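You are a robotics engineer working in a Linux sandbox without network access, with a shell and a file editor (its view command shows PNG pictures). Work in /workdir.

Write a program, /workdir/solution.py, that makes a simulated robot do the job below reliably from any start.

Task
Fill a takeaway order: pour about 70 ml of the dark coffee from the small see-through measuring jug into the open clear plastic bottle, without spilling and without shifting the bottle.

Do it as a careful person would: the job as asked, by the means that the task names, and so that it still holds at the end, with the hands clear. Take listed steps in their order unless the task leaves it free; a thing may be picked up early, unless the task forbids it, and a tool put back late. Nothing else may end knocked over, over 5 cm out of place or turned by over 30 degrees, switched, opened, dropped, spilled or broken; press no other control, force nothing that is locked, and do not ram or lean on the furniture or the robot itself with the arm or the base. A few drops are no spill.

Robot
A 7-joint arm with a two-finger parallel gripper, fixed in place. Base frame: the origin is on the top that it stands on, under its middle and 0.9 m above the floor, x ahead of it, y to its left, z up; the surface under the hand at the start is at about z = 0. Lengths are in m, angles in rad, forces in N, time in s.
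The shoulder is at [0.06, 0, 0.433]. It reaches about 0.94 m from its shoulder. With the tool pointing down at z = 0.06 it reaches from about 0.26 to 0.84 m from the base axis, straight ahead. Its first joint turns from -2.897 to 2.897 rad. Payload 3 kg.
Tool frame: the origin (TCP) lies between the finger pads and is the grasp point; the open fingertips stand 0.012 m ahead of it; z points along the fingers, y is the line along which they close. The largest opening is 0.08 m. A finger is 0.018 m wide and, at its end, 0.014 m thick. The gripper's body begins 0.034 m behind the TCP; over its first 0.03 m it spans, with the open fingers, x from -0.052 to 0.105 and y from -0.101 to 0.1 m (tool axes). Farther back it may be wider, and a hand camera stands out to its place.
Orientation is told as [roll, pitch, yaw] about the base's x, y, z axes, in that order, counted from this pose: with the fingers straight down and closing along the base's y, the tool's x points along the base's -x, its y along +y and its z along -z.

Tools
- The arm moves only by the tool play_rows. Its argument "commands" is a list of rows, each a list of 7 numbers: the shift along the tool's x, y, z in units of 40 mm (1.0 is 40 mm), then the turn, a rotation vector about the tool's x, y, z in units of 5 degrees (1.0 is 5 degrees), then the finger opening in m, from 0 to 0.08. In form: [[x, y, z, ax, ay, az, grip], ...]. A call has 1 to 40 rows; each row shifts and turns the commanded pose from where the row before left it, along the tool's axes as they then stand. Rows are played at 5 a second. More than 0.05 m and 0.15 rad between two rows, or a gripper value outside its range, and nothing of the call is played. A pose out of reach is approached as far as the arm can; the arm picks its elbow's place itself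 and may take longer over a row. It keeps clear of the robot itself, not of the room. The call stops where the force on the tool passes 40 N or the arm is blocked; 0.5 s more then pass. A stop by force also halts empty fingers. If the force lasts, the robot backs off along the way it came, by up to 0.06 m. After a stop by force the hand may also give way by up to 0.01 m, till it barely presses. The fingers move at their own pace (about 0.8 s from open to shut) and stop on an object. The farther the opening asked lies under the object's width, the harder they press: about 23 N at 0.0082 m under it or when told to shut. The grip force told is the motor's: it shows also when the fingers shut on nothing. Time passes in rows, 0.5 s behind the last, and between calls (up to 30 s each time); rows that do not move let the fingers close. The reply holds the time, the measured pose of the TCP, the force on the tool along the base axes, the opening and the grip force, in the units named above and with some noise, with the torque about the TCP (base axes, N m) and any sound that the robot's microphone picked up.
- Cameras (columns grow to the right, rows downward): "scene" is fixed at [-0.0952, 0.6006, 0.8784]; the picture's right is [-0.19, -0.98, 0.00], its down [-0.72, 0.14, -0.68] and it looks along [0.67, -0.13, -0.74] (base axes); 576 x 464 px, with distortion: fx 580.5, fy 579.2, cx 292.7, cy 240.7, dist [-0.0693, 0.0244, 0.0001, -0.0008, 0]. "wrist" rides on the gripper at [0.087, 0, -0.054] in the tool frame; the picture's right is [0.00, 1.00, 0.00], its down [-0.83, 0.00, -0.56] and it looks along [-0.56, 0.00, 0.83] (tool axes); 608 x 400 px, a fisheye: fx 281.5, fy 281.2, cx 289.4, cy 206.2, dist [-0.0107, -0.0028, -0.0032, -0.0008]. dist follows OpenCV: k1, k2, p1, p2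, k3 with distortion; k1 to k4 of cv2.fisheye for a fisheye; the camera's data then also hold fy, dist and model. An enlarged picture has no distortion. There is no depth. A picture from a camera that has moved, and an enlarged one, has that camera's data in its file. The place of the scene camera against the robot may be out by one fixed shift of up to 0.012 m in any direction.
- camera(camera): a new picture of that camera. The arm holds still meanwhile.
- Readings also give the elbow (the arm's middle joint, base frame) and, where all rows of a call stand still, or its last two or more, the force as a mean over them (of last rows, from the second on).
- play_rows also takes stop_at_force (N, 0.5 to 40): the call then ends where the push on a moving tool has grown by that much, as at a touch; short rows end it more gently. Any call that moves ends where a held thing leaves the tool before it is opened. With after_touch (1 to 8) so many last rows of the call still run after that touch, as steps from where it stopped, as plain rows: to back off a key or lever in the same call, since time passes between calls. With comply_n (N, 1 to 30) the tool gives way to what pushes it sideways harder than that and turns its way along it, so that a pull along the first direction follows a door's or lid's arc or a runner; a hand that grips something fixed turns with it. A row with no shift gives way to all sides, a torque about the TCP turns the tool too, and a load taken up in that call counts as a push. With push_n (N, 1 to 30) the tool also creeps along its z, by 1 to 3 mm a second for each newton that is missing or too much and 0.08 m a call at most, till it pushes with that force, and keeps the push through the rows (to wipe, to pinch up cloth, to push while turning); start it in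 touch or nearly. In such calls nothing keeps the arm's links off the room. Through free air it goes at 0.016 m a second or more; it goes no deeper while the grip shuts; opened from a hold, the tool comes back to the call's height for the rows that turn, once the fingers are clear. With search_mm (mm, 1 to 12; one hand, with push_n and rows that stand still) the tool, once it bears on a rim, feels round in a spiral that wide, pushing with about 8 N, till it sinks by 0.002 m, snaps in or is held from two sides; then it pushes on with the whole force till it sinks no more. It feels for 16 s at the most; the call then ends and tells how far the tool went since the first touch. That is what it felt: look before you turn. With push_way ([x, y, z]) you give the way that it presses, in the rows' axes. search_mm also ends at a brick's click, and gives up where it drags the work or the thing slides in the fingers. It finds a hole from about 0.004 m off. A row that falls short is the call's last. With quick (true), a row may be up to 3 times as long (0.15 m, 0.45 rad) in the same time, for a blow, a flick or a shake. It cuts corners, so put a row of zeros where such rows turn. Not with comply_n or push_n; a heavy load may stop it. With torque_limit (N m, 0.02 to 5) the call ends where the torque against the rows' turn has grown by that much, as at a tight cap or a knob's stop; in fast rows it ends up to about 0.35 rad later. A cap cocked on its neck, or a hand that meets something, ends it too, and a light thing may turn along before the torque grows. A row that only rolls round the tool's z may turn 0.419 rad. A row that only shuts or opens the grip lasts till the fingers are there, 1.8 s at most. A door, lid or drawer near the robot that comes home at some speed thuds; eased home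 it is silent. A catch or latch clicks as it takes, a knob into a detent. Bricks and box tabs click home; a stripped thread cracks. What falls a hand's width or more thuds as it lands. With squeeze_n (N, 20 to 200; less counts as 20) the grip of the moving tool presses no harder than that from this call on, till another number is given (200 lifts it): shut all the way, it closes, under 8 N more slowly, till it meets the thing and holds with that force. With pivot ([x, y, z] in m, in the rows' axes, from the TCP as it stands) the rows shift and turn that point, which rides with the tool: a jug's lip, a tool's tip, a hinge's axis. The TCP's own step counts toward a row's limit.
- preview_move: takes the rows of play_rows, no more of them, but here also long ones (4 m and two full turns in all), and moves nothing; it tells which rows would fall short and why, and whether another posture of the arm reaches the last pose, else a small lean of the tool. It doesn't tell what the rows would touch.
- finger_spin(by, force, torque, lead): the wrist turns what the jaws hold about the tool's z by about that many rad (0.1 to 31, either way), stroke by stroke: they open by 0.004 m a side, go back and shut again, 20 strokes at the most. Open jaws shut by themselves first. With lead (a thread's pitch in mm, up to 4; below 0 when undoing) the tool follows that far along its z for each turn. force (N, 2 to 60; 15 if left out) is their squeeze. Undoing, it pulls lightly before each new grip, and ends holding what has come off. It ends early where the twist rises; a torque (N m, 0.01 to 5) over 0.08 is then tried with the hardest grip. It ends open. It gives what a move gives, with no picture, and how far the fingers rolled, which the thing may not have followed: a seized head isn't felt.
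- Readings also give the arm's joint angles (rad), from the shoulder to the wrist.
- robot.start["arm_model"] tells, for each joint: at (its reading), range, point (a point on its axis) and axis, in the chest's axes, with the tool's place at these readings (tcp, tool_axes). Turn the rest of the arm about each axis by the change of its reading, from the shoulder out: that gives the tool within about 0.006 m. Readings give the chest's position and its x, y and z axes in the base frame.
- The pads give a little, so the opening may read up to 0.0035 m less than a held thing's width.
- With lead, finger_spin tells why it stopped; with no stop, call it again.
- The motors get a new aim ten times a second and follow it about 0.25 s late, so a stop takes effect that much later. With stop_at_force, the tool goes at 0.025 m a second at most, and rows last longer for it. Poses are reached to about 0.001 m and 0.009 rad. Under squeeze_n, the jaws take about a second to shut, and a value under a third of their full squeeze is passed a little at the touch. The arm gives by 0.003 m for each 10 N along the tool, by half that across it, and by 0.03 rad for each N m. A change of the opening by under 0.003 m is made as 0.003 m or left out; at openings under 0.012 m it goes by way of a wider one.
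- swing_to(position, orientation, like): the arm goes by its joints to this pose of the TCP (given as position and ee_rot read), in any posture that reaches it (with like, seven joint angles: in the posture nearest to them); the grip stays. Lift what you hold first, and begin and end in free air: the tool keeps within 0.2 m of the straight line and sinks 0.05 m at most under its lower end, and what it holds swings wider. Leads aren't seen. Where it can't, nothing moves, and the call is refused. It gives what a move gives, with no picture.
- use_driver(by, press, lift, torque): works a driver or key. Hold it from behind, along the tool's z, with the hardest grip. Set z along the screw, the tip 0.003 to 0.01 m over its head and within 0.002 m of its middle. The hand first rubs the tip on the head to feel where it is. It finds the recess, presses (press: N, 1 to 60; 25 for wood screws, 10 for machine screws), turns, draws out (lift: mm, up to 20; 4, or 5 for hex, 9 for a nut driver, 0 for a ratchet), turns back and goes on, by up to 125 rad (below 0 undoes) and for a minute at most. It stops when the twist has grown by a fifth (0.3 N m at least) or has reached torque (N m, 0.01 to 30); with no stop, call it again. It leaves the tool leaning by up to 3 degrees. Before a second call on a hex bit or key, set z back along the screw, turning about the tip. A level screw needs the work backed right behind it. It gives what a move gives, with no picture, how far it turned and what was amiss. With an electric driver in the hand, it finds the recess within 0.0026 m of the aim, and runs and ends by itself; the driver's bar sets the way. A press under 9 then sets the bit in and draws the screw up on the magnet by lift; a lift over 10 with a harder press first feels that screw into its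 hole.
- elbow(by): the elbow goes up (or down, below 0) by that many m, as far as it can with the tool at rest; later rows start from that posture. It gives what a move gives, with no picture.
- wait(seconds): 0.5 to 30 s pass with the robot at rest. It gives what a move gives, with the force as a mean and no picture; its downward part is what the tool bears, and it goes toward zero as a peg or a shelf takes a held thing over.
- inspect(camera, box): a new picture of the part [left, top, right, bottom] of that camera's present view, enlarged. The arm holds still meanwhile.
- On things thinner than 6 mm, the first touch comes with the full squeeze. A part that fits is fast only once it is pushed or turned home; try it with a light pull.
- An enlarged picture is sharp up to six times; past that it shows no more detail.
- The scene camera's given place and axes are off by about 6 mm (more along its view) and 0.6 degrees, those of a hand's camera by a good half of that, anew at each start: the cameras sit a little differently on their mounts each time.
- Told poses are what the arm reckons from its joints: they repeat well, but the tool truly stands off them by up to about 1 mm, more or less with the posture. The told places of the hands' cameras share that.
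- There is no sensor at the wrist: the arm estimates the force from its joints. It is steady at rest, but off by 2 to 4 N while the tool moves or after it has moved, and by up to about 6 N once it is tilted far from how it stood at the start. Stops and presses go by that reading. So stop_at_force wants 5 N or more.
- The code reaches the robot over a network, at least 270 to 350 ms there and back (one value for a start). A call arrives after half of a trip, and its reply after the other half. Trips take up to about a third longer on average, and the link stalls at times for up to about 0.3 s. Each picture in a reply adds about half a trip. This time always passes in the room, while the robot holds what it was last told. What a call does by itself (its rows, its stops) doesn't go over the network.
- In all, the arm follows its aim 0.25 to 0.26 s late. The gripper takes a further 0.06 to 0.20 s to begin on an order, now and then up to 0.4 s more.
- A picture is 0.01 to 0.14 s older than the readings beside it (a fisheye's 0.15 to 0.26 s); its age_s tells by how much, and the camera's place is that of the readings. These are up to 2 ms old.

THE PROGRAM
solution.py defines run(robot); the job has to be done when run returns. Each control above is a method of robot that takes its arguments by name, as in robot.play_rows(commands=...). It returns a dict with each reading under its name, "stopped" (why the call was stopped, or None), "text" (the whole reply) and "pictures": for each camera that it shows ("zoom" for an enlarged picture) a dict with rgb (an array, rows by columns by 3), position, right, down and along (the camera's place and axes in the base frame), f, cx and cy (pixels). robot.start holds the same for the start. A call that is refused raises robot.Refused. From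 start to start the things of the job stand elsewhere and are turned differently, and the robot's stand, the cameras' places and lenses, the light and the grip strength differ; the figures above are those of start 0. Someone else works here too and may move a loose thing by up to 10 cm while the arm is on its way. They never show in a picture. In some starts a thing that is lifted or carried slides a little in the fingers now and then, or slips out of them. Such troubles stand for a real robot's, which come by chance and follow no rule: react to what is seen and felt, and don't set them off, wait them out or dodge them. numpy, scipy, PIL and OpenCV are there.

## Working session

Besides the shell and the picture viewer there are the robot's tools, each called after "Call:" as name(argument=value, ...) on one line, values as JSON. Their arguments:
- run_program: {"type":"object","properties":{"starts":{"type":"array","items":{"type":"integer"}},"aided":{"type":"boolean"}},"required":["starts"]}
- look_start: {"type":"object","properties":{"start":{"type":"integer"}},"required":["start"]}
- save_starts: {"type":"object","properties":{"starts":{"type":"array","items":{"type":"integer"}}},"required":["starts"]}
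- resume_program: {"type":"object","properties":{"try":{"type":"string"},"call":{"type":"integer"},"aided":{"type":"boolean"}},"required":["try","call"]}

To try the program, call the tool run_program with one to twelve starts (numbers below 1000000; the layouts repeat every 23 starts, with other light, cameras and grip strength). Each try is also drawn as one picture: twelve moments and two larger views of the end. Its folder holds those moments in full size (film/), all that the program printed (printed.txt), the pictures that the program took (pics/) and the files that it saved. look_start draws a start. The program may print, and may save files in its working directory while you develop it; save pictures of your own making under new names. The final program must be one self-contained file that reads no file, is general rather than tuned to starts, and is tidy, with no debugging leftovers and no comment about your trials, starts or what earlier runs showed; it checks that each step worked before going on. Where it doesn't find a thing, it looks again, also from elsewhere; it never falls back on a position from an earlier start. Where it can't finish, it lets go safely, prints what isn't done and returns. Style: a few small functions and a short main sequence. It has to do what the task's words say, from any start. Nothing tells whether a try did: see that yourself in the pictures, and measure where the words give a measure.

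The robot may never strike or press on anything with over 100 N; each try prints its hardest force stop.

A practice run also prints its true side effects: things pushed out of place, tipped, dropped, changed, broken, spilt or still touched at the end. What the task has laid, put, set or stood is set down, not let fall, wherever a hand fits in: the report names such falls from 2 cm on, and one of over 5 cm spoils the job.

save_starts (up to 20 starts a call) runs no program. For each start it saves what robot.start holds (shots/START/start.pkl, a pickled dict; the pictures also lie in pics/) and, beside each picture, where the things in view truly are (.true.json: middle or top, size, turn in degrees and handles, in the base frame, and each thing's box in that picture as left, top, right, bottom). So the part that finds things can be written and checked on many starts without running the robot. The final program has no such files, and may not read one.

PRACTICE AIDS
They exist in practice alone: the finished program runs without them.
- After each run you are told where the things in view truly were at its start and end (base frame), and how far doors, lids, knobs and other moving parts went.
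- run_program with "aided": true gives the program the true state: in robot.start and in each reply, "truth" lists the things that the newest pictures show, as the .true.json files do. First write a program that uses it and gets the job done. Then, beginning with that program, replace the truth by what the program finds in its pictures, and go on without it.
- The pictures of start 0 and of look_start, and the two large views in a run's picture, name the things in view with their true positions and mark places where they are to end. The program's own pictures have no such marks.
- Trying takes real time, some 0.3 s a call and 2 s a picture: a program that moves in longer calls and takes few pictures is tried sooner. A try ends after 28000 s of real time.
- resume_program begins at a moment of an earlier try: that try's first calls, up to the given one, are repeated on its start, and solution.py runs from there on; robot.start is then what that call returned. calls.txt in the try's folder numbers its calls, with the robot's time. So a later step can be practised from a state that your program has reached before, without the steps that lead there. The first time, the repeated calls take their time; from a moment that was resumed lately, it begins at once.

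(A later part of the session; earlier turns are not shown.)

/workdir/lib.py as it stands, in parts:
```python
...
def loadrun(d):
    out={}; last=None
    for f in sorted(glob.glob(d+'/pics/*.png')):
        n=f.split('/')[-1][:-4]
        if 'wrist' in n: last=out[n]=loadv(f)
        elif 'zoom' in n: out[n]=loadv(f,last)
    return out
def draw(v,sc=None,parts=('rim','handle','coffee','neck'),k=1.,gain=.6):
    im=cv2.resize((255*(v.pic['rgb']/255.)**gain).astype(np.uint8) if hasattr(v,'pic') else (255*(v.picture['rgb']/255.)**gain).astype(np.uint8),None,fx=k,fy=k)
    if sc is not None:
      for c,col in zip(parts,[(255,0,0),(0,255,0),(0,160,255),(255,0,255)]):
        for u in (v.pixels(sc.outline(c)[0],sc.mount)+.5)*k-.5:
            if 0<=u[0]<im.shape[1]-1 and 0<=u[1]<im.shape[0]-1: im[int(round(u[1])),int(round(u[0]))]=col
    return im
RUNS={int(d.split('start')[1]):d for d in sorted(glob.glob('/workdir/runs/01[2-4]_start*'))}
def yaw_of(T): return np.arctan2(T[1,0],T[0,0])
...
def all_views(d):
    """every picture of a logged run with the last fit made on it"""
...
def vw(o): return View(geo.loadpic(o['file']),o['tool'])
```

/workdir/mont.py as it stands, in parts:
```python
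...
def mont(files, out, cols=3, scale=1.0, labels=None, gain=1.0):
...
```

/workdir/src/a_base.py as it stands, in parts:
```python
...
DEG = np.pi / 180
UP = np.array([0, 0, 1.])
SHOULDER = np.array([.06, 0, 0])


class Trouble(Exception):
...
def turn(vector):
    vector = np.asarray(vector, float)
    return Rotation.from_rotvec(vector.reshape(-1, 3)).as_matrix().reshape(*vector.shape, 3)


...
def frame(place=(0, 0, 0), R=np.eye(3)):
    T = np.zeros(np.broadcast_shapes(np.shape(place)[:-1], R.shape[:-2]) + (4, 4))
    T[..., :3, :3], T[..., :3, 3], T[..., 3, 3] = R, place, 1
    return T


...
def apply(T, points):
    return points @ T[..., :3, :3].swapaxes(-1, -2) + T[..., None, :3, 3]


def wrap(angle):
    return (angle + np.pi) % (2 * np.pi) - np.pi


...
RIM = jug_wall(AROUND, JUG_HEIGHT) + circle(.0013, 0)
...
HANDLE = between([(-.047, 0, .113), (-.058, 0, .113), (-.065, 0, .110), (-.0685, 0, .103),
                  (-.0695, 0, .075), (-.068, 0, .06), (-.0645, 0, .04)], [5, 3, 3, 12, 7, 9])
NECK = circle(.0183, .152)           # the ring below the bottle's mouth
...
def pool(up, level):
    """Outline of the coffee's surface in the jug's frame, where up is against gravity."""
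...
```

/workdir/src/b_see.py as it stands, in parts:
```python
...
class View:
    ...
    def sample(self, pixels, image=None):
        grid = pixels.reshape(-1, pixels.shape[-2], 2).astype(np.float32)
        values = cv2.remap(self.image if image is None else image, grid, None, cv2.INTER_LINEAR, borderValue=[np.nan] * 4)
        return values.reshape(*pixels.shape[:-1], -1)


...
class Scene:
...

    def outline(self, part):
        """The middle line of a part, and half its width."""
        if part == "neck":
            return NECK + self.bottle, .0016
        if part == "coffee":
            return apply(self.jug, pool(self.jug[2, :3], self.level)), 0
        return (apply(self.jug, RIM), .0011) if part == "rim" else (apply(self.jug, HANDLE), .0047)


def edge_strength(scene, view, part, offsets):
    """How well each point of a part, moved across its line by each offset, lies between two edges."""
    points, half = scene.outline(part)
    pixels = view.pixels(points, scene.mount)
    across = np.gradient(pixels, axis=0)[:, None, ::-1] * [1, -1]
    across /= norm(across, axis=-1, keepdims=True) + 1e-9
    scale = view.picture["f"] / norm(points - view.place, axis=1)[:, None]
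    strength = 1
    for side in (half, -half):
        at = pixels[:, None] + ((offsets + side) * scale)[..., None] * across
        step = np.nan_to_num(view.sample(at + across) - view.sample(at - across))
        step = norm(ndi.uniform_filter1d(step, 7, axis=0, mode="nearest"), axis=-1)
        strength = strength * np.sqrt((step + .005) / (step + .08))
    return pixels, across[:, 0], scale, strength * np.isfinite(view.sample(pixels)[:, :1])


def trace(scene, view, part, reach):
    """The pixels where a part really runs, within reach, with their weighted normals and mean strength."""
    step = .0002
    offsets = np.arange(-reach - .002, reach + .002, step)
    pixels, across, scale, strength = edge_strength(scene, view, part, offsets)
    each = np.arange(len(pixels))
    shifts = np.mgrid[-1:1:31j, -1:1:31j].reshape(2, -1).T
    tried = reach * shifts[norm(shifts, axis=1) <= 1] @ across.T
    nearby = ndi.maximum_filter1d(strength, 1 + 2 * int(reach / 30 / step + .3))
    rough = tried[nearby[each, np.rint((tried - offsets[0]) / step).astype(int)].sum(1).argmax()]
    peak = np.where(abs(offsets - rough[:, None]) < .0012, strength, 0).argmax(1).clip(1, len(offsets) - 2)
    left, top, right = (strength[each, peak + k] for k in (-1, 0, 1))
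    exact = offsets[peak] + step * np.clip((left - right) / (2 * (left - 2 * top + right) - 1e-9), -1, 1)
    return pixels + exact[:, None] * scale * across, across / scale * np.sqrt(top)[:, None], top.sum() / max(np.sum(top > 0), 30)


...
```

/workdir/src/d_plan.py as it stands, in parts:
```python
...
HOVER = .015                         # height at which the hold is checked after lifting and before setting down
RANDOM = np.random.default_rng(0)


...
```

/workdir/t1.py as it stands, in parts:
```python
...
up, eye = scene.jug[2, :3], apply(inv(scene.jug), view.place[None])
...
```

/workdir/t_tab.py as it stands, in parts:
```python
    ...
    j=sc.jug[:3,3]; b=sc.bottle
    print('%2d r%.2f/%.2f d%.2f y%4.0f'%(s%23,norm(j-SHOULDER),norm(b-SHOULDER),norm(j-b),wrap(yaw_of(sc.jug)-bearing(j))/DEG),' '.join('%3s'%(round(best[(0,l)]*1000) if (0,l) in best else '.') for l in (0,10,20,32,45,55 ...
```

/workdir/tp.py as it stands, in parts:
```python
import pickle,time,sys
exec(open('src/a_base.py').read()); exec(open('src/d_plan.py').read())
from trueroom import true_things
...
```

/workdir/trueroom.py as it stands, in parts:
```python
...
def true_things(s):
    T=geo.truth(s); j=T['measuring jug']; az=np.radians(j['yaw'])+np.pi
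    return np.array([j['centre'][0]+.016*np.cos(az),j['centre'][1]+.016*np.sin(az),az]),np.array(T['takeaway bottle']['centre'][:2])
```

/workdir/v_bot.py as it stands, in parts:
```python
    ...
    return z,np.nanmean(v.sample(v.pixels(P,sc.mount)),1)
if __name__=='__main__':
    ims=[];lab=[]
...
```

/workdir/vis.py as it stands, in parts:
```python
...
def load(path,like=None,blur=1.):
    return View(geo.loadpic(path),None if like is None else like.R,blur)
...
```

View /workdir/viz/b.png

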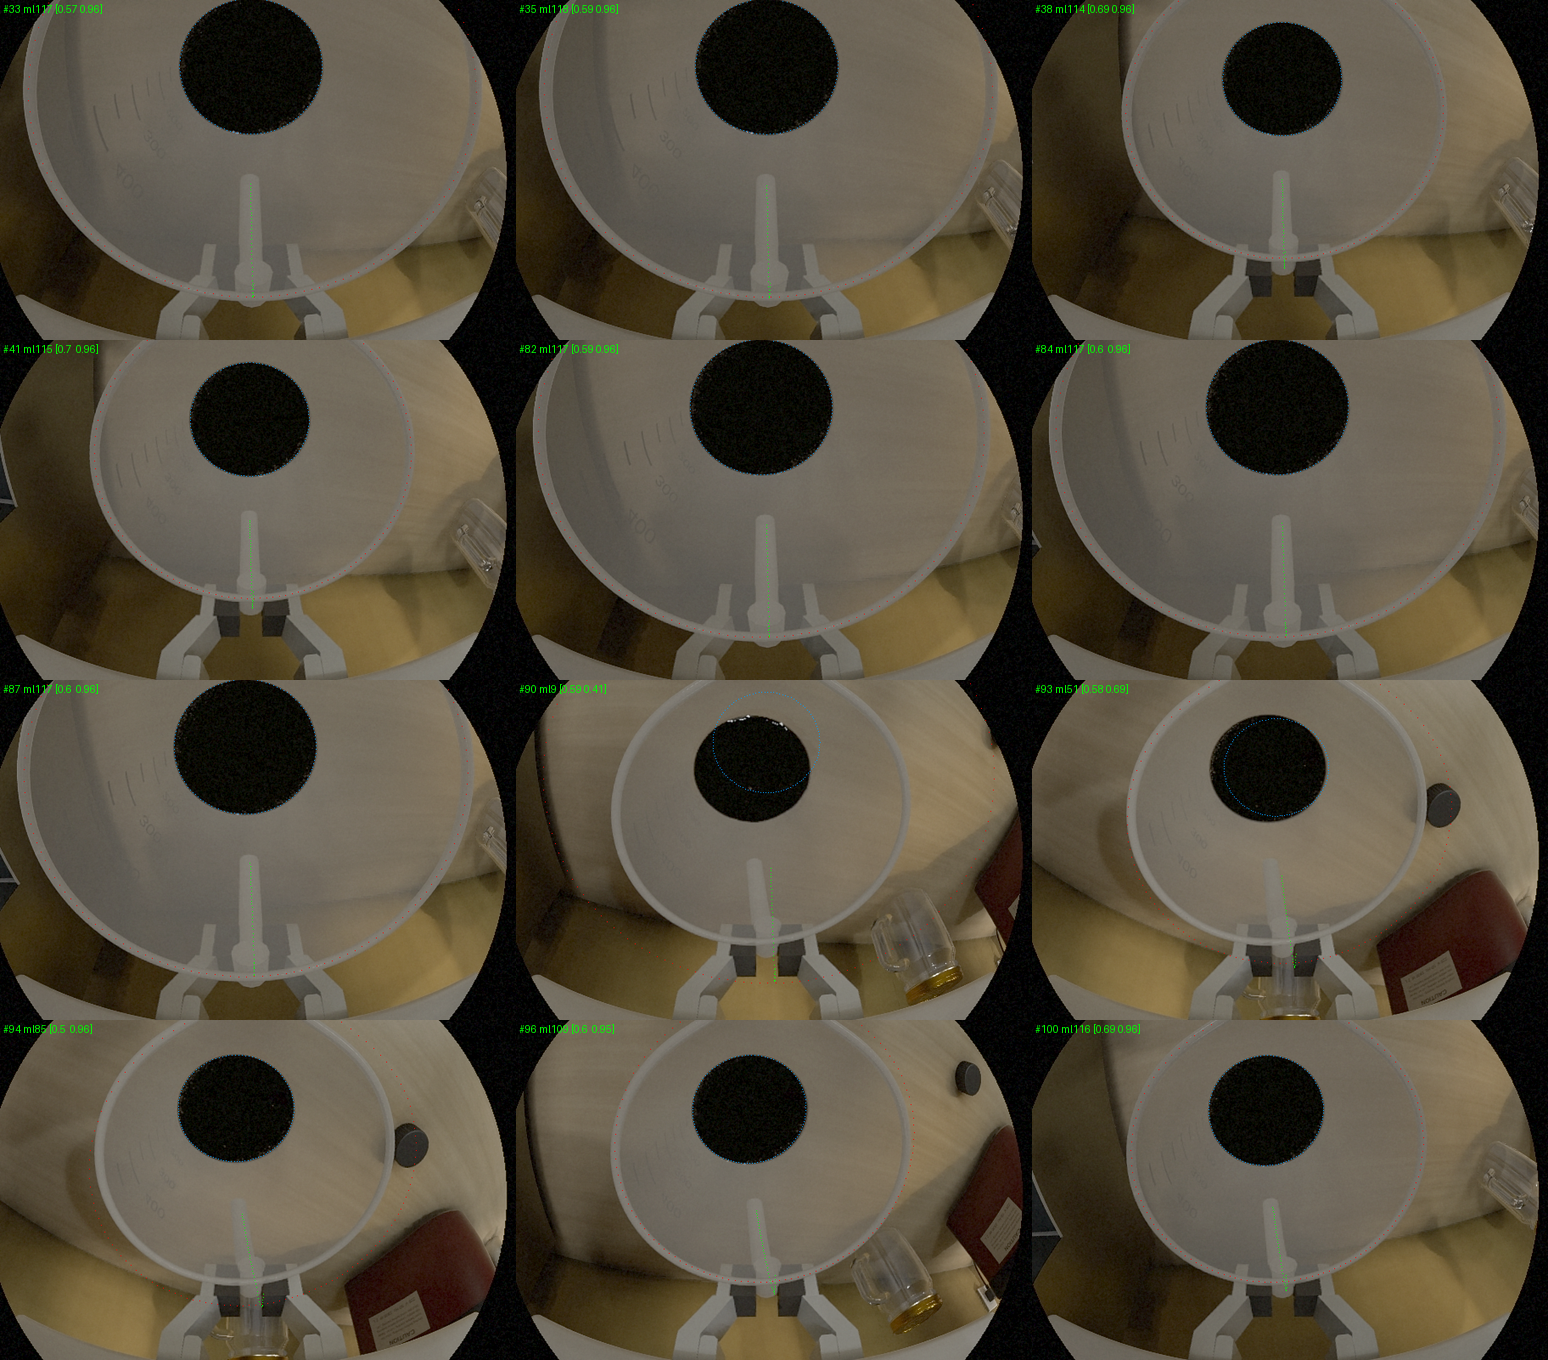

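View /workdir/viz/a.png

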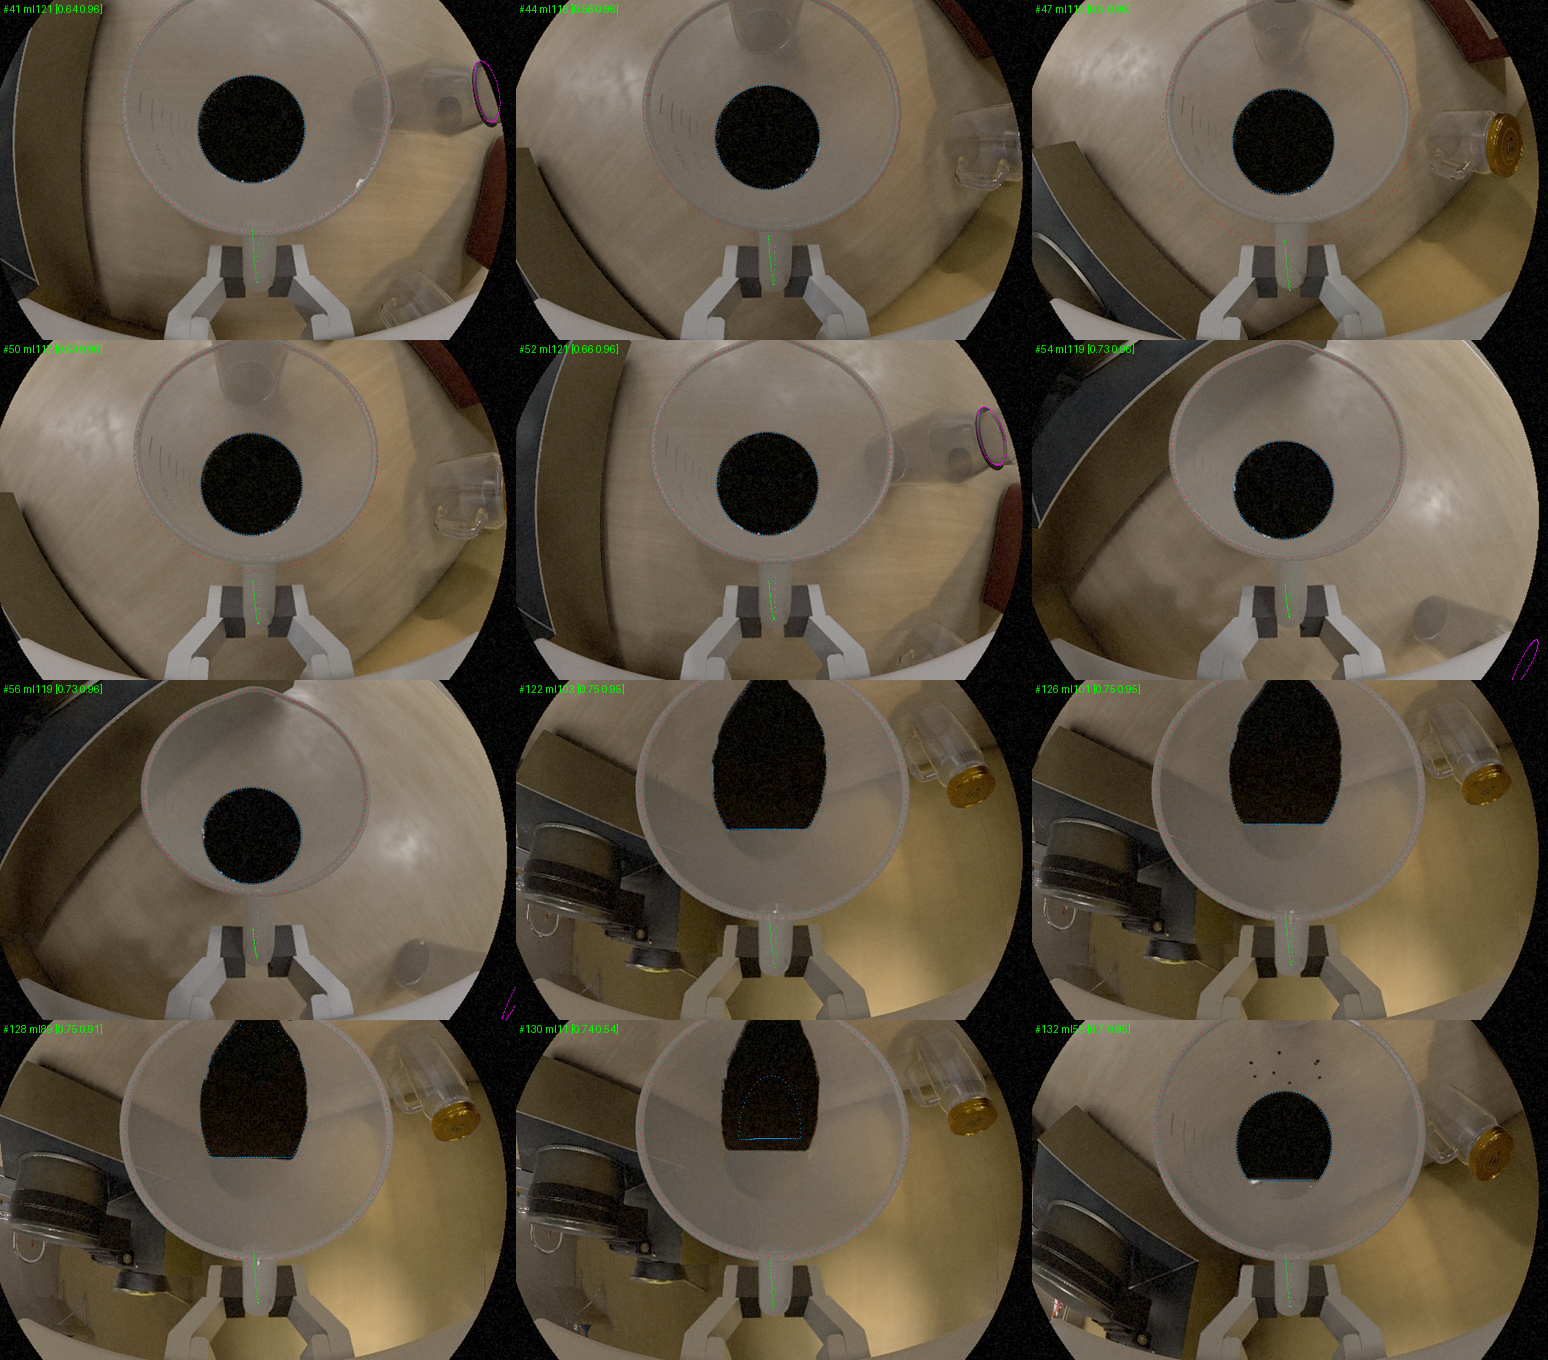

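```bash
cd /workdir && python - <<'E'
from lib import *
V=all_views('runs/024_start200')
for o in V:
    if 'scene' in o and (len(o['parts'])>=3 ) : print(o['n'],o['parts'][:3],o['scene'].jug[:2,3]*1000,'yaw %.1f'%(yaw_of(o['scene'].jug)/DEG),o['q'].round(2),'ml %.0f'%o['ml'])
ims=[];lab=[]
sv=[o for o in V if len(o.get('parts',[]))==8]
for o in V:
    if o['n'] in (121,125,136,138,62,66):
        v=vw(o); sc=o.get('scene') or [p for p in sv if p['n']>=o['n']][0]['scene']
        ims.append(draw(v,sc,k=1 if v.fisheye else 500/v.image.shape[0])); lab.append(str(o['n']))
mont(ims,'viz/a.png',3,scale=1,labels=lab)
E
```

```text
20 ['rim', 'handle', 'coffee'] [476.689 475.402] yaw -174.5 [0.56 0.35 0.66 0.51 0.37 0.95 0.79 0.74] ml 115
28 ['rim', 'handle', 'coffee'] [477.184 476.172] yaw -172.6 [0.63 0.49 0.96] ml 111
30 ['rim', 'handle', 'coffee'] [476.785 475.805] yaw -173.9 [0.7  0.53 0.96] ml 113
69 ['rim', 'handle', 'coffee'] [476.088 475.399] yaw 177.6 [0.58 0.36 0.67 0.49 0.42 0.95 0.79 0.75] ml 115
77 ['rim', 'handle', 'coffee'] [476.678 475.835] yaw 176.8 [0.47 0.41 0.96] ml 113
79 ['rim', 'handle', 'coffee'] [476.014 476.224] yaw 176.7 [0.71 0.48 0.96] ml 115
128 ['rim', 'handle', 'coffee'] [476.311 473.338] yaw 169.1 [0.58 0.39 0.66 0.6  0.53 0.96 0.79 0.74] ml 115
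136 ['rim', 'handle', 'coffee'] [476.775 473.437] yaw 168.3 [0.47 0.46 0.96] ml 114
138 ['rim', 'handle', 'coffee'] [476.501 472.96 ] yaw 168.1 [0.7  0.45 0.96] ml 115
170 ['rim', 'handle', 'coffee'] [414.56 477.77] yaw 168.6 [0.58 0.4  0.71 0.53 0.43 0.95 0.79 0.74] ml 116
178 ['rim', 'handle', 'coffee'] [414.514 479.163] yaw 169.4 [0.65 0.49 0.96] ml 113
180 ['rim', 'handle', 'coffee'] [414.481 479.488] yaw 168.8 [0.73 0.55 0.96] ml 115
230 ['rim', 'handle', 'coffee'] [336.669 616.529] yaw 155.2 [0.62 0.64 0.68 0.55 0.46 0.95 0.78 0.74] ml 116
238 ['rim', 'handle', 'coffee'] [336.642 617.042] yaw 155.1 [0.61 0.56 0.96] ml 117
240 ['rim', 'handle', 'coffee'] [336.651 616.124] yaw 154.2 [0.63 0.48 0.96] ml 117
```

View /workdir/viz/a.png

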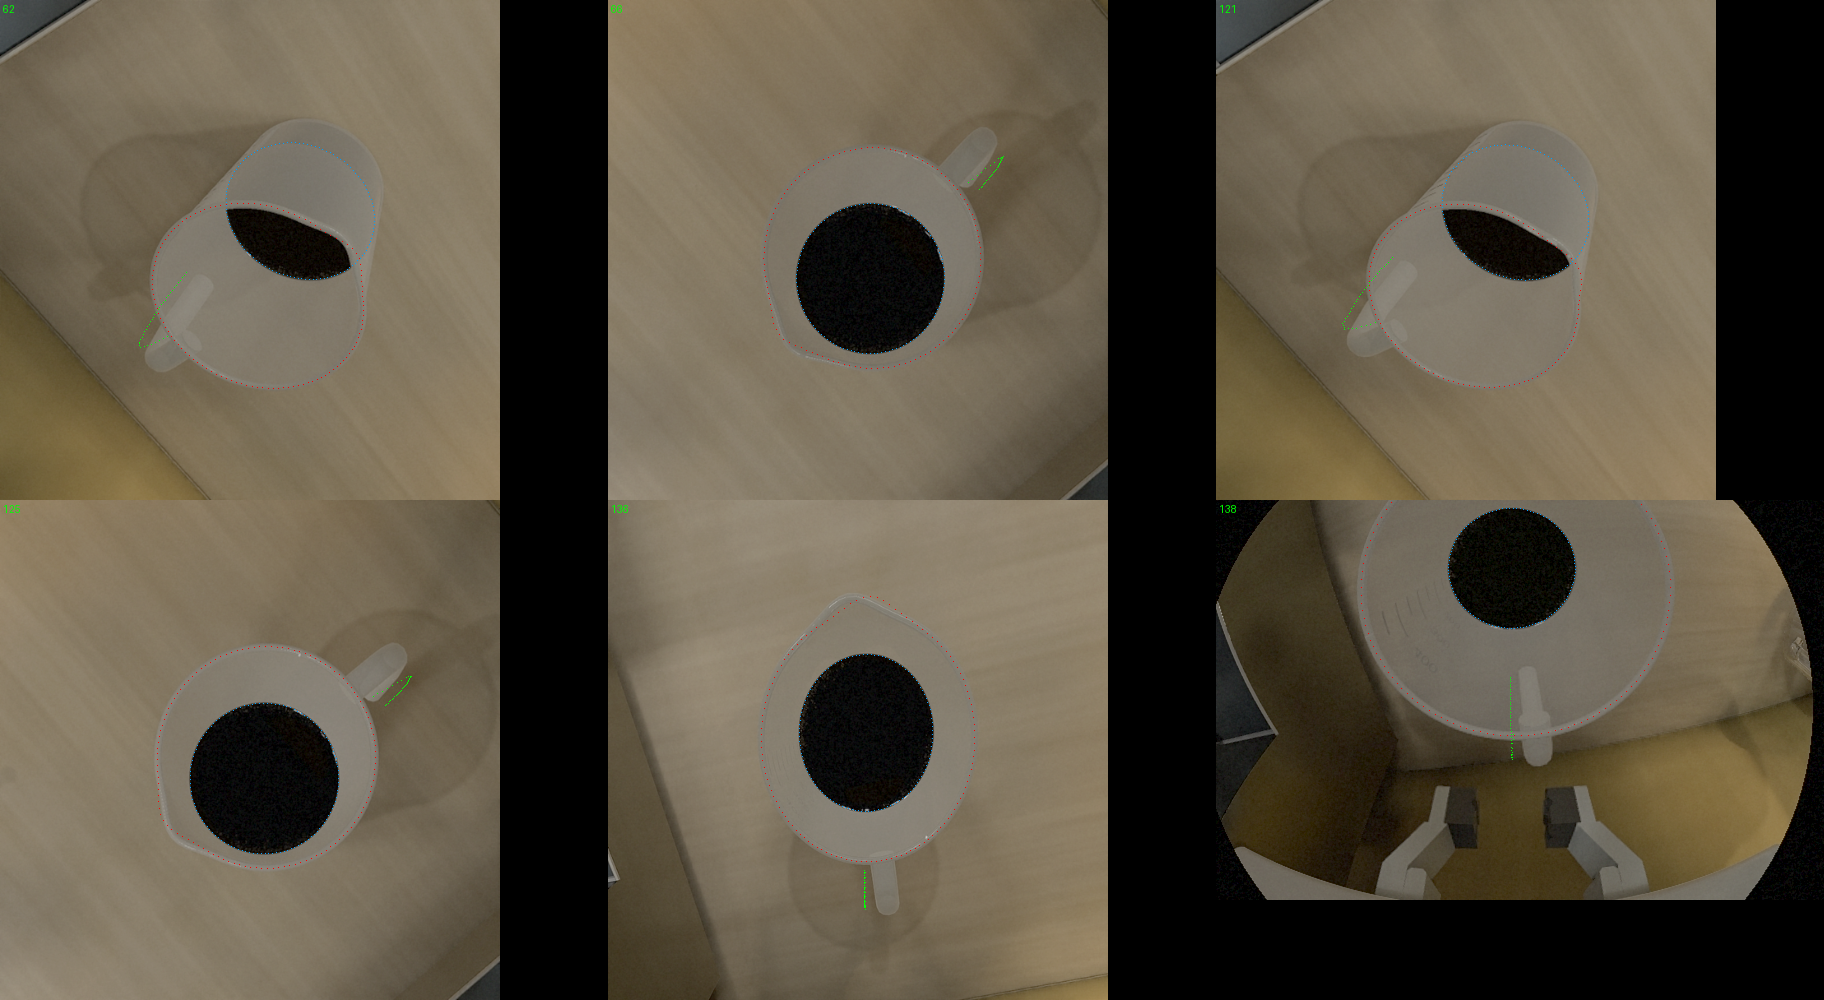

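```bash
cd /workdir && cat t_see.py; ls -d runs/*/ | tr '\n' ' '; python - <<'E'
from lib import *
for d in sorted(glob.glob('runs/*')):
    if os.path.exists(d+'/log.pkl'):
        L=pickle.load(open(d+'/log.pkl','rb'))
        try: print(d[5:],sum(e[0]=='held' for e in L),sum(e[0]=='fit' for e in L),[tuple((e[1]['grip'][3:]/DEG).round().astype(int).tolist()) for e in L if e[0]=='plan'],end=' | ')
        except Exception as x: print(d,'old',end=' | ')
E
```

```text
from lib import *
rng=np.random.default_rng(0); out={}; ims=[]
for s in sorted(RUNS):
    A=loadrun(RUNS[s]); V=[v for k,v in A.items() if 'wrist' in k]; Z=[v for k,v in A.items() if 'zoom' in k]; J,B=true_things(s%23); t=time.time()
    sc,q=measure(np.r_[J[:2]+rng.normal(0,.003,2),0],np.r_[B+rng.normal(0,.003,2),0],Z[::2],Z[1::2]); t1=time.time(); room=Room(sc,V)
    print(s,'J',((sc.jug[:2,3]-J[:2])*1000).round(1),round(wrap(yaw_of(sc.jug)-J[2])/DEG,1),'B',((sc.bottle[:2]-B)*1000).round(1),'V',round(sc.ml),(sc.mount*1000).round(0),q.round(2),round(t1-t,1),round(time.time()-t1,1))
    out[s]=sc.__dict__,room.corner,room.height
    X,Y=room.corner[:2,None,None]+np.mgrid[:120,:120]*CELL; T=true_height(s,X,Y)
    im=cv2.applyColorMap((np.clip(room.height/50,0,1)*255).astype(np.uint8),cv2.COLORMAP_TURBO)[...,::-1]
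    im=cv2.resize(im,None,fx=2,fy=2,interpolation=cv2.INTER_NEAREST); Tb=cv2.resize(T,None,fx=2,fy=2,interpolation=cv2.INTER_NEAREST)
    im[(ndi.maximum_filter(Tb,2)!=ndi.minimum_filter(Tb,2))]=255
    for p,r,c in((J,.043,(0,255,0)),(B,.03,(255,0,255))): cv2.circle(im,tuple(int(a) for a in((p[:2]-room.corner[:2])/CELL*2)[::-1]),int(r*200),c,1)
    ims.append(im[::-1,::-1].copy())
mont(ims,'viz/a.png',6); pickle.dump(out,open('S.pkl','wb'))
runs/003_start1/ runs/003_start14/ runs/004_start13/ runs/005_start13/ runs/006_start0/ runs/006_start10/ runs/006_start5/ runs/006_start7/ runs/007_start0/ runs/007_start1/ runs/007_start10/ runs/007_start11/ runs/007_start2/ runs/007_start3/ runs/007_start4/ runs/007_start5/ runs/007_start6/ runs/007_start7/ runs/007_start8/ runs/007_start9/ runs/008_start10/ runs/008_start13/ runs/008_start14/ runs/008_start15/ runs/008_start16/ runs/008_start17/ runs/008_start18/ runs/008_start19/ runs/008_start20/ runs/008_start21/ runs/008_start22/ runs/008_start35/ runs/009_start10/ runs/010_start13/ runs/011_start13/ runs/012_start46/ runs/012_start52/ runs/012_start53/ runs/012_start66/ runs/012_start68/ runs/013_start47/ runs/013_start48/ runs/013_start49/ runs/013_start50/ runs/013_start51/ runs/013_start54/ runs/013_start55/ runs/013_start56/ runs/013_start57/ runs/014_start58/ runs/014_start59/ runs/014_start60/ runs/014_start61/ runs/014_start62/ runs/014_start63/ runs/014_start64/ runs/014_start65/ runs/014_start67/ runs/015_start69/ runs/015_start70/ runs/016_start71/ runs/016_start73/ runs/016_start74/ runs/016_start76/ runs/016_start77/ runs/016_start78/ runs/016_start79/ runs/016_start80/ runs/017_start105/ runs/018_start105/ runs/019_start70/ runs/019_start73/ runs/020_start70/ runs/021_start70/ runs/022_start73/ runs/023_start73/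 runs/024_start200/ runs/024_start201/ 015_start69 0 13 [(28, -50)] | 015_start70 0 13 [(0, -10)] | 016_start71 0 13 [(0, -45)] | 016_start73 0 13 [(0, -45)] | 016_start74 0 13 [(0, -20)] | 016_start76 0 13 [(-52, -65)] | 016_start77 0 13 [(0, -55)] | 016_start78 0 13 [(0, -20)] | 016_start79 0 13 [(-52, -50)] | 016_start80 0 13 [(0, 0)] | 017_start105 1 27 [(0, -65)] | 018_start105 8 26 [(0, -65)] | 019_start70 3 9 [(0, -10)] | 019_start73 20 110 [(0, -45), (0, -45), (0, -45), (0, -45), (0, -45), (0, -45), (0, -45), (0, -45), (0, -45), (0, -45)] | 022_start73 0 3 [(0, -45)] | 023_start73 21 55 [(0, -45)] | 024_start200 43 131 [(0, 0), (0, 0), (0, 0), (0, 0), (0, -32)] | 024_start201 41 108 [(0, -32), (0, -32)] | 
```

```bash
cd /workdir && cp -r src src_v2 && python - <<'E'
p='src/b_see.py'; s=open(p).read()
a=s.index('    def outline(self, part):'); 
s=s[:a]+'''    def outline(self, part):
        """The middle line of a part."""
        if part == "neck":
            return NECK + self.bottle
        if part == "coffee":
            return apply(self.jug, pool(self.jug[2, :3], self.level))
        return apply(self.jug, RIM if part == "rim" else HANDLE)


# Each part's two edges: how far they lie from its middle line, and whether blue rises (1) or falls (-1) there, if known.
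EDGES = dict(rim=[(-.0011, 0), (.0011, 0)], neck=[(-.0016, 0), (.0016, 0)],
             handle=[(-.0047, 1), (.0047, -1)], coffee=[(0, -1), (0, -1)])
STEP = .0002


def edge_strength(scene, view, part, offsets):
    """A part's pixels, their shift per metre across its line, and how well each offset of each fits the edges seen."""
    points = scene.outline(part)
    pixels = view.pixels(points, scene.mount)
    across = np.gradient(pixels, axis=0)[:, None, ::-1] * [-1, 1]
    across /= norm(across, axis=-1, keepdims=True) + 1e-9
    shift = across * view.picture["f"] / norm(points - view.place, axis=1)[:, None, None]
    strength = np.isfinite(view.sample(pixels)[:, :1])
    for side, sign in EDGES[part]:
        at = pixels[:, None] + (offsets[:, None] + side) * shift
        step = np.nan_to_num(view.sample(at + across) - view.sample(at - across))
        step = ndi.uniform_filter1d(step, 7, axis=0, mode="nearest")
        step = np.maximum(2 * sign * step[..., 2], 0) if sign else norm(step, axis=-1)
        strength = strength * np.sqrt((step + .005) / (step + .08))
    return pixels, shift[:, 0], strength


def consensus(strength, offsets, slopes, free):
    """The change of the free quantities that brings most points onto edges, out of many that fit a few drawn at random."""
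    middle, (count, size) = len(offsets) // 2, slopes.shape
    odds = (strength * (strength == ndi.maximum_filter1d(strength, 5))) ** 4 + 1e-9
    odds *= odds.max(1, keepdims=True) ** .5 / odds.sum(1, keepdims=True)
    point, column = np.divmod(RANDOM.choice(odds.size, (1500, size + 1), p=odds.ravel() / odds.sum()), len(offsets))
    A = slopes[point] / .0007
    aims = A.swapaxes(1, 2) @ offsets[column][..., None] / .0007 - free[:, None]
    changes = np.r_[[0 * free], np.linalg.solve(A.swapaxes(1, 2) @ A + np.eye(size), aims)[..., 0]]
    nearby = np.pad(ndi.maximum_filter1d(strength, 1 + 2 * (middle // 25))[:, 1:-1], ((0, 0), (1, 1)))
    reached = (np.rint(changes @ slopes.T / STEP).astype(int) + middle).clip(0, 2 * middle)
    return changes[(nearby[np.arange(count), reached].sum(1) - .1 * norm(free + changes, axis=1) ** 2).argmax()]


def peaks(strength, offsets, near):
    """The exact offset and the strength of each point's best edge close to the given offsets."""
    peak = np.where(abs(offsets - near[:, None]) < .0012, strength, 0).argmax(1).clip(1, len(offsets) - 2)
    left, top, right = (strength[np.arange(len(peak)), peak + k] for k in (-1, 0, 1))
    return offsets[peak] + STEP * np.clip((left - right) / (2 * (left - 2 * top + right) - 1e-9), -1, 1), top


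def refit(scene, sights, reaches, jug=(0,) * 6, level=0, bottle=0, mount=0, about=np.eye(4)):
    """The scene moved onto the edges of the (view, part) sights, and each sight's edge strength.

    The named arguments tell how far each quantity may be off; jug shifts and turns in the frame about.
    """
    spread = np.r_[jug, level, bottle, bottle, mount * np.repeat([.003, .005], 3)]
    basis = np.diag(spread)[spread > 0]

    def moved(free):
        by = free @ basis
        return Scene(scene.jug @ about @ frame(by[:3], turn(by[3:6])) @ inv(about),
                     scene.bottle + [*by[7:9], 0], scene.mount + by[9:], scene.level + by[6])

    def crossed(free):
        now = moved(free)
        places = np.concatenate([view.pixels(now.outline(part), now.mount) for view, part in sights])
        return ((places - pixels) * shifts).sum(1) / (shifts ** 2 + 1e-9).sum(1)

    def misfit(free):
        miss = (crossed(free) - found) * np.sqrt(weights) / .0004
        return np.r_[miss / (1 + miss ** 2) ** .25, free]

    free = np.zeros(len(basis))
    for reach in reaches:
        offsets = STEP * np.arange(-int(reach / STEP) - 8, int(reach / STEP) + 9)
        profiles = [edge_strength(moved(free), view, part, offsets) for view, part in sights]
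        pixels, shifts, strength = map(np.concatenate, zip(*profiles))
        slopes = np.transpose([crossed(free + .02 * axis) / .02 for axis in np.eye(len(free))])
        change = consensus(strength, offsets, slopes, free)
        found, weights = peaks(strength, offsets, slopes @ change)
        free = least_squares(misfit, free + change, max_nfev=8).x
    fits = [edge_strength(moved(free), view, part, np.zeros(1))[2] for view, part in sights]
    return moved(free), np.array([fit.sum() / max(np.count_nonzero(fit), 30) for fit in fits])


def measure(jug, bottle, jug_views, bottle_views):
    """The exact scene, from rough places and enlarged views of each."""
    sights = [(view, part) for view in jug_views for part in ("rim", "coffee")] + [(view, "neck") for view in bottle_views]
    scene = Scene(frame(jug), bottle, np.zeros(6), .025)
    scene, _ = refit(scene, sights[:4], (.015, .006, .003), jug=(.02, .02, 0, 0, 0, 0), level=.015, mount=1)
    scene, _ = refit(scene, sights[4:], (.015, .006), bottle=.02, mount=.3)
    turned = [replace(scene, jug=scene.jug @ frame(R=turn(yaw * UP))) for yaw in np.arange(0, 360, 1.5) * DEG]
    scene = max(turned, key=lambda one: sum(
        edge_strength(one, view, "handle", np.array([-.0007, 0, .0007]))[2].mean(0).max() for view in jug_views))
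    return refit(scene, sights + [(view, "handle") for view in jug_views], (.003, .001),
                 jug=(.02, .02, 0, 0, 0, .1), level=.01, bottle=.02, mount=.7)
'''
open(p,'w').write(s)
p='src/d_plan.py'; s=open(p).read(); s=s.replace("RANDOM = np.random.default_rng(0)\n",""); open(p,'w').write(s)
p='src/a_base.py'; s=open(p).read(); s=s.replace("SHOULDER = np.array([.06, 0, 0])\n","SHOULDER = np.array([.06, 0, 0])\nRANDOM = np.random.default_rng(0)\n"); open(p,'w').write(s)
p='lib.py'; s=open(p).read(); s=s.replace("sc.outline(c)[0]","sc.outline(c)"); open(p,'w').write(s)
E
cat > t_see2.py <<'E'
from lib import *
rng=np.random.default_rng(0)
def sets():
    for s in sorted(RUNS):
        A=loadrun(RUNS[s]); Z=[v for k,v in A.items() if 'zoom' in k]; J,B=true_things(s%23); yield str(s),J,B,Z
    for d in sorted(glob.glob('runs/02[3-9]_*')+glob.glob('runs/0[3-9]?_*')):
        if not os.path.exists(d+'/log.pkl'): continue
        V=all_views(d)
        for i,o in enumerate(V):
            if len(o.get('parts',[]))==8:
                Z=[vw(p) for p in [p for p in V[:i+1] if 'zoom' in p['file']][-4:]]; sc=o['scene']
                yield d[5:]+'#%d(%.0f)'%(o['n'],o['ml']),np.r_[sc.jug[:2,3],yaw_of(sc.jug)],sc.bottle[:2],Z
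if __name__=='__main__':
  for name,J,B,Z in sets():
    t=time.time()
    sc,q=measure(np.r_[J[:2]+rng.normal(0,.004,2),0],np.r_[B+rng.normal(0,.004,2),0],Z[::2],Z[1::2]); t=time.time()-t
    ys=np.arange(0,360,1.5)*DEG; sco=np.array([sum(edge_strength(replace(sc,jug=sc.jug@frame(R=turn(y*UP))),v,'handle',np.array([-.0007,0,.0007]))[2].mean(0).max() for v in Z[::2]) for y in ys])
    print(name,'J',((sc.jug[:2,3]-J[:2])*1000).round(1),round(wrap(yaw_of(sc.jug)-J[2])/DEG,1),'B',((sc.bottle[:2]-B)*1000).round(1),'V',round(sc.ml),q.round(2),'%.2f/%.2f'%(sco[0],sco[4:-3].max()),round(t,1),flush=True)
E
python t_see2.py
```

```text
46 J [0.3 0.9] 1.0 B [0.7 0.8] V 96 [0.56 0.3  0.51 0.2  0.79 0.66 0.41 0.25] 0.75/0.45 0.7
47 J [-4.9 -7.7] -2.9 B [-0.6  2.3] V 61 [0.22 0.46 0.28 0.09 0.82 0.62 0.1  0.22] 0.40/0.45 0.7
48 J [-13.9  26.5] -100.3 B [ 0.5 -5.8] V 226 [0.13 0.24 0.43 0.15 0.23 0.38 0.28 0.14] 0.43/0.61 0.7
49 J [-4.7 32.1] -3.2 B [  0.7 -16.6] V 87 [0.13 0.15 0.23 0.16 0.76 0.21 0.27 0.16] 0.44/0.36 0.7
50 J [ 3.7 -6.2] 8.4 B [6.5 1.6] V 61 [0.31 0.21 0.26 0.2  0.56 0.57 0.21 0.31] 0.56/0.40 0.7
51 J [-7.6 46.6] -102.7 B [-1.7 -0.3] V 132 [0.2  0.14 0.23 0.21 0.79 0.72 0.19 0.28] 0.47/0.41 0.7
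52 J [2.4 1.5] -0.2 B [ 2.1 -1. ] V 154 [0.49 0.17 0.34 0.08 0.66 0.58 0.32 0.51] 0.84/0.45 0.8
53 J [ 0.2 -1.5] -0.8 B [-0.3 -0.7] V 156 [0.56 0.25 0.47 0.17 0.83 0.68 0.54 0.14] 0.83/0.45 0.7
54 J [ 0.3 -0.6] -0.5 B [2.7 0.9] V 144 [0.52 0.27 0.46 0.22 0.75 0.67 0.51 0.33] 0.86/0.32 0.7
55 J [ 6.7 -4.3] 36.4 B [-2.5 20.8] V 225 [0.21 0.24 0.22 0.16 0.25 0.61 0.18 0.17] 0.44/0.50 0.7
56 J [-10.8  95.1] 137.3 B [ 2. -8.] V 188 [0.13 0.18 0.19 0.17 0.24 0.24 0.12 0.46] 0.56/0.48 0.8
57 J [-6.4 30. ] -25.8 B [-1.  -0.8] V 1 [0.24 0.15 0.25 0.22 0.76 0.69 0.2  0.49] 0.74/0.51 0.7
58 J [ 1.  -1.7] 0.3 B [1.9 1.2] V 16 [0.6  0.17 0.55 0.2  0.77 0.63 0.43 0.17] 0.61/0.38 0.7
59 J [30.1 -7.9] -47.1 B [-8.5 12.4] V 59 [0.16 0.14 0.18 0.11 0.25 0.68 0.13 0.26] 0.39/0.37 0.8
60 J [0.4 3.9] -1.8 B [ 3.9 -2.5] V 15 [0.57 0.26 0.64 0.3  0.76 0.56 0.35 0.18] 0.59/0.46 0.8
61 J [-10.3  80.2] -27.3 B [-7.2 12.5] V 173 [0.09 0.13 0.29 0.18 0.15 0.27 0.   0.47] 0.47/0.32 0.8
62 J [0.5 0.8] -0.7 B [-2.1 -2.1] V 24 [0.49 0.16 0.29 0.34 0.69 0.53 0.2  0.47] 0.80/0.43 0.7
63 J [-3.6 29. ] -129.6 B [0.3 0.1] V 14 [0.23 0.12 0.17 0.2  0.8  0.66 0.63 0.07] 0.74/0.51 0.6
64 J [1.3 2.1] -0.1 B [-1.3 -1.5] V 24 [0.38 0.4  0.45 0.33 0.78 0.65 0.32 0.21] 0.53/0.34 0.8
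65 J [-3.7 -1.2] 0.2 B [-1.8 -0.4] V 80 [0.61 0.16 0.53 0.35 0.75 0.43 0.58 0.24] 0.83/0.37 0.7
66 J [ 0.3 -0.7] -0.3 B [-2.2  0. ] V 198 [0.64 0.17 0.62 0.13 0.85 0.66 0.6  0.27] 0.88/0.44 0.7
67 J [-0.4  1.6] -0.6 B [0.3 0.4] V 31 [0.61 0.14 0.62 0.12 0.77 0.74 0.41 0.23] 0.74/0.41 0.7
68 J [-1.5 -2.8] 1.9 B [0.7 3.9] V 92 [0.61 0.22 0.6  0.28 0.78 0.67 0.36 0.16] 0.52/0.40 0.7
023_start73#22(125) J [  9.9 -15.7] -19.7 B [ 3.2 22.7] V 116 [0.14 0.27 0.18 0.11 0.27 0.26 0.1  0.33] 0.45/0.56 0.8
023_start73#111(59) J [-1.6 -4.6] 162.6 B [-13.4  -1.9] V 57 [0.23 0.19 0.23 0.17 0.27 0.3  0.32 0.08] 0.44/0.46 0.7
024_start200#20(115) J [-2.9 14.4] -49.7 B [-5.2 -5.9] V 4 [0.2  0.16 0.27 0.15 0.71 0.35 0.26 0.1 ] 0.41/0.44 0.7
024_start200#69(115) J [5.8 1.5] 17.3 B [-1.6 -0.3] V 52 [0.29 0.18 0.26 0.11 0.65 0.68 0.31 0.12] 0.44/0.40 0.7
024_start200#128(115) J [-5.3 13.8] 27.0 B [ 0. -4.] V 58 [0.18 0.2  0.23 0.19 0.2  0.3  0.13 0.21] 0.38/0.37 0.8
024_start200#170(116) J [-8.3  6.9] 11.1 B [  8.4 -11.4] V 208 [0.17 0.11 0.28 0.22 0.6  0.31 0.11 0.43] 0.54/0.47 0.7
024_start200#230(116) J [-2.6  5.7] 2.9 B [-1.2 -0.3] V 0 [0.6  0.39 0.28 0.14 0.76 0.7  0.53 0.16] 0.83/0.60 0.7
024_start201#20(117) J [-2.6 37.8] -150.4 B [-5.8 -9.7] V 185 [0.2  0.21 0.27 0.19 0.49 0.26 0.23 0.16] 0.39/0.46 0.8
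024_start201#83(115) J [-9.9 31.6] -139.4 B [-9.9 -1.7] V 146 [0.15 0.17 0.3  0.2  0.54 0.28 0.35 0.08] 0.43/0.51 0.8
024_start201#193(50) J [ 3.2 13.1] -12.7 B [0.4 4.9] V 155 [0.22 0.23 0.2  0.16 0.67 0.71 0.3  0.24] 0.54/0.58 0.7
```

```bash
cd /workdir && sed -i 's/coffee=\[(0, -1), (0, -1)\]/coffee=[(0, 1), (0, 1)]/' src/b_see.py && python t_see2.py
```

```text
46 J [0.9 3. ] 2.1 B [1.  0.4] V 92 [0.46 0.42 0.58 0.57 0.78 0.66 0.45 0.21] 0.72/0.42 0.8
47 J [-0.8  0.2] 0.3 B [1.3 0.4] V 108 [0.57 0.48 0.52 0.95 0.82 0.65 0.45 0.4 ] 0.85/0.45 0.7
48 J [ 0.5 -0.5] 0.5 B [ 1.6 -0.1] V 122 [0.56 0.58 0.55 0.71 0.84 0.66 0.4  0.6 ] 1.04/0.42 0.7
49 J [0.7 3. ] -0.4 B [0.1 0.1] V 127 [0.54 0.49 0.49 0.61 0.76 0.68 0.58 0.31] 0.90/0.34 0.8
50 J [1.6 0.5] -9.0 B [-0.  -1.6] V 100 [0.55 0.55 0.46 0.73 0.78 0.66 0.26 0.16] 0.45/0.44 0.8
51 J [0.  0.5] 0.3 B [ 1.3 -0.3] V 108 [0.56 0.5  0.55 0.58 0.79 0.71 0.45 0.67] 1.15/0.49 0.7
52 J [0.5 0.4] -1.1 B [ 0.9 -0.2] V 126 [0.61 0.48 0.46 0.95 0.65 0.61 0.36 0.45] 0.85/0.45 0.8
53 J [ 0.2 -1. ] -0.6 B [-0.9 -0.3] V 131 [0.56 0.53 0.56 0.75 0.83 0.67 0.57 0.29] 0.87/0.46 0.8
54 J [ 1.9 -0. ] 0.2 B [ 1.7 -1. ] V 123 [0.5  0.52 0.47 0.67 0.75 0.67 0.56 0.4 ] 0.96/0.34 0.7
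55 J [-2.4 -0. ] -0.5 B [-1.2  0.1] V 97 [0.62 0.5  0.66 0.68 0.75 0.66 0.62 0.27] 0.94/0.51 0.7
56 J [-0.6 -0.5] -0.2 B [1.5 0.5] V 120 [0.62 0.51 0.66 0.59 0.76 0.71 0.61 0.39] 1.00/0.49 0.7
57 J [-1.3 -1.5] 0.3 B [-0.1 -1.4] V 124 [0.51 0.47 0.53 0.57 0.76 0.69 0.31 0.58] 0.93/0.38 0.8
58 J [0.7 0. ] -0.9 B [ 1.  -0.4] V 104 [0.63 0.48 0.59 0.83 0.8  0.64 0.42 0.21] 0.63/0.49 0.8
59 J [ 1.2 -0.2] -9.3 B [-0.7 -0. ] V 109 [0.53 0.58 0.57 0.68 0.76 0.68 0.2  0.2 ] 0.46/0.46 0.8
60 J [0.1 1.5] -0.6 B [1.  0.1] V 112 [0.59 0.52 0.65 0.68 0.75 0.64 0.41 0.22] 0.67/0.44 0.7
61 J [-0.7 -1. ] 0.4 B [ 0.3 -0.5] V 123 [0.52 0.49 0.53 0.56 0.71 0.72 0.35 0.71] 1.09/0.43 0.8
62 J [-0.3 -0.7] 0.5 B [-0.  -2.1] V 105 [0.48 0.47 0.45 0.62 0.75 0.69 0.29 0.54] 0.84/0.40 0.7
63 J [0.6 1.3] 0.3 B [1.5 0.9] V 116 [0.47 0.72 0.55 0.54 0.81 0.7  0.35 0.57] 0.93/0.41 0.7
64 J [-0.2  1.4] -0.5 B [-0.2 -1.5] V 101 [0.51 0.55 0.49 0.64 0.79 0.66 0.35 0.21] 0.60/0.34 0.7
65 J [-0.7 -0.2] 2.0 B [-2.3  0.5] V 129 [0.41 0.61 0.51 0.69 0.73 0.67 0.55 0.17] 0.72/0.43 0.7
66 J [-0.5 -0.5] -0.8 B [-1.  -0.1] V 106 [0.65 0.69 0.62 0.62 0.85 0.66 0.59 0.28] 0.90/0.44 0.7
67 J [-0.2  2. ] -0.6 B [0.3 0.6] V 101 [0.6  0.62 0.58 0.63 0.78 0.76 0.52 0.26] 0.80/0.42 0.7
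68 J [-0.8 -1.6] 1.9 B [-0.5  2.5] V 110 [0.6  0.52 0.55 0.59 0.78 0.67 0.36 0.2 ] 0.56/0.40 0.7
023_start73#22(125) J [0. 0.] 0.7 B [-0.1 -0.1] V 125 [0.62 0.53 0.6  0.95 0.79 0.71 0.32 0.41] 0.73/0.41 0.7
023_start73#111(59) J [-0.1  0. ] 0.6 B [ 0.1 -0.1] V 60 [0.61 0.51 0.6  0.95 0.81 0.74 0.34 0.45] 0.79/0.39 0.7
024_start200#20(115) J [0.  0.1] 0.6 B [-0.  -0.2] V 114 [0.49 0.5  0.44 0.96 0.76 0.7  0.27 0.26] 0.56/0.44 0.7
024_start200#69(115) J [-0.1  0.1] 8.7 B [ 0.1 -0.2] V 114 [0.49 0.5  0.44 0.96 0.76 0.71 0.27 0.25] 0.60/0.45 0.7
024_start200#128(115) J [-0.1  0. ] 9.4 B [ 0.1 -0.1] V 115 [0.5  0.48 0.59 0.96 0.77 0.7  0.35 0.31] 0.75/0.37 0.7
024_start200#170(116) J [0.  0.1] 1.8 B [-0.1 -0.1] V 115 [0.53 0.53 0.48 0.96 0.77 0.7  0.43 0.32] 0.75/0.37 0.8
024_start200#230(116) J [-0.1  0. ] 0.4 B [-0.  -0.1] V 116 [0.59 0.48 0.52 0.96 0.75 0.7  0.65 0.45] 1.10/0.46 0.7
024_start201#20(117) J [ 0.3 -0.1] 0.2 B [-0.3 -0.2] V 118 [0.59 0.72 0.55 0.96 0.81 0.69 0.36 0.5 ] 0.92/0.53 0.7
024_start201#83(115) J [ 0.3 -0.1] 0.2 B [-0.4 -0.1] V 116 [0.58 0.69 0.54 0.96 0.82 0.7  0.37 0.46] 0.89/0.46 0.6
024_start201#193(50) J [ 0.1 -0. ] 0.0 B [-0.1 -0.2] V 51 [0.59 0.66 0.55 0.95 0.82 0.69 0.36 0.43] 0.89/0.51 0.6
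```

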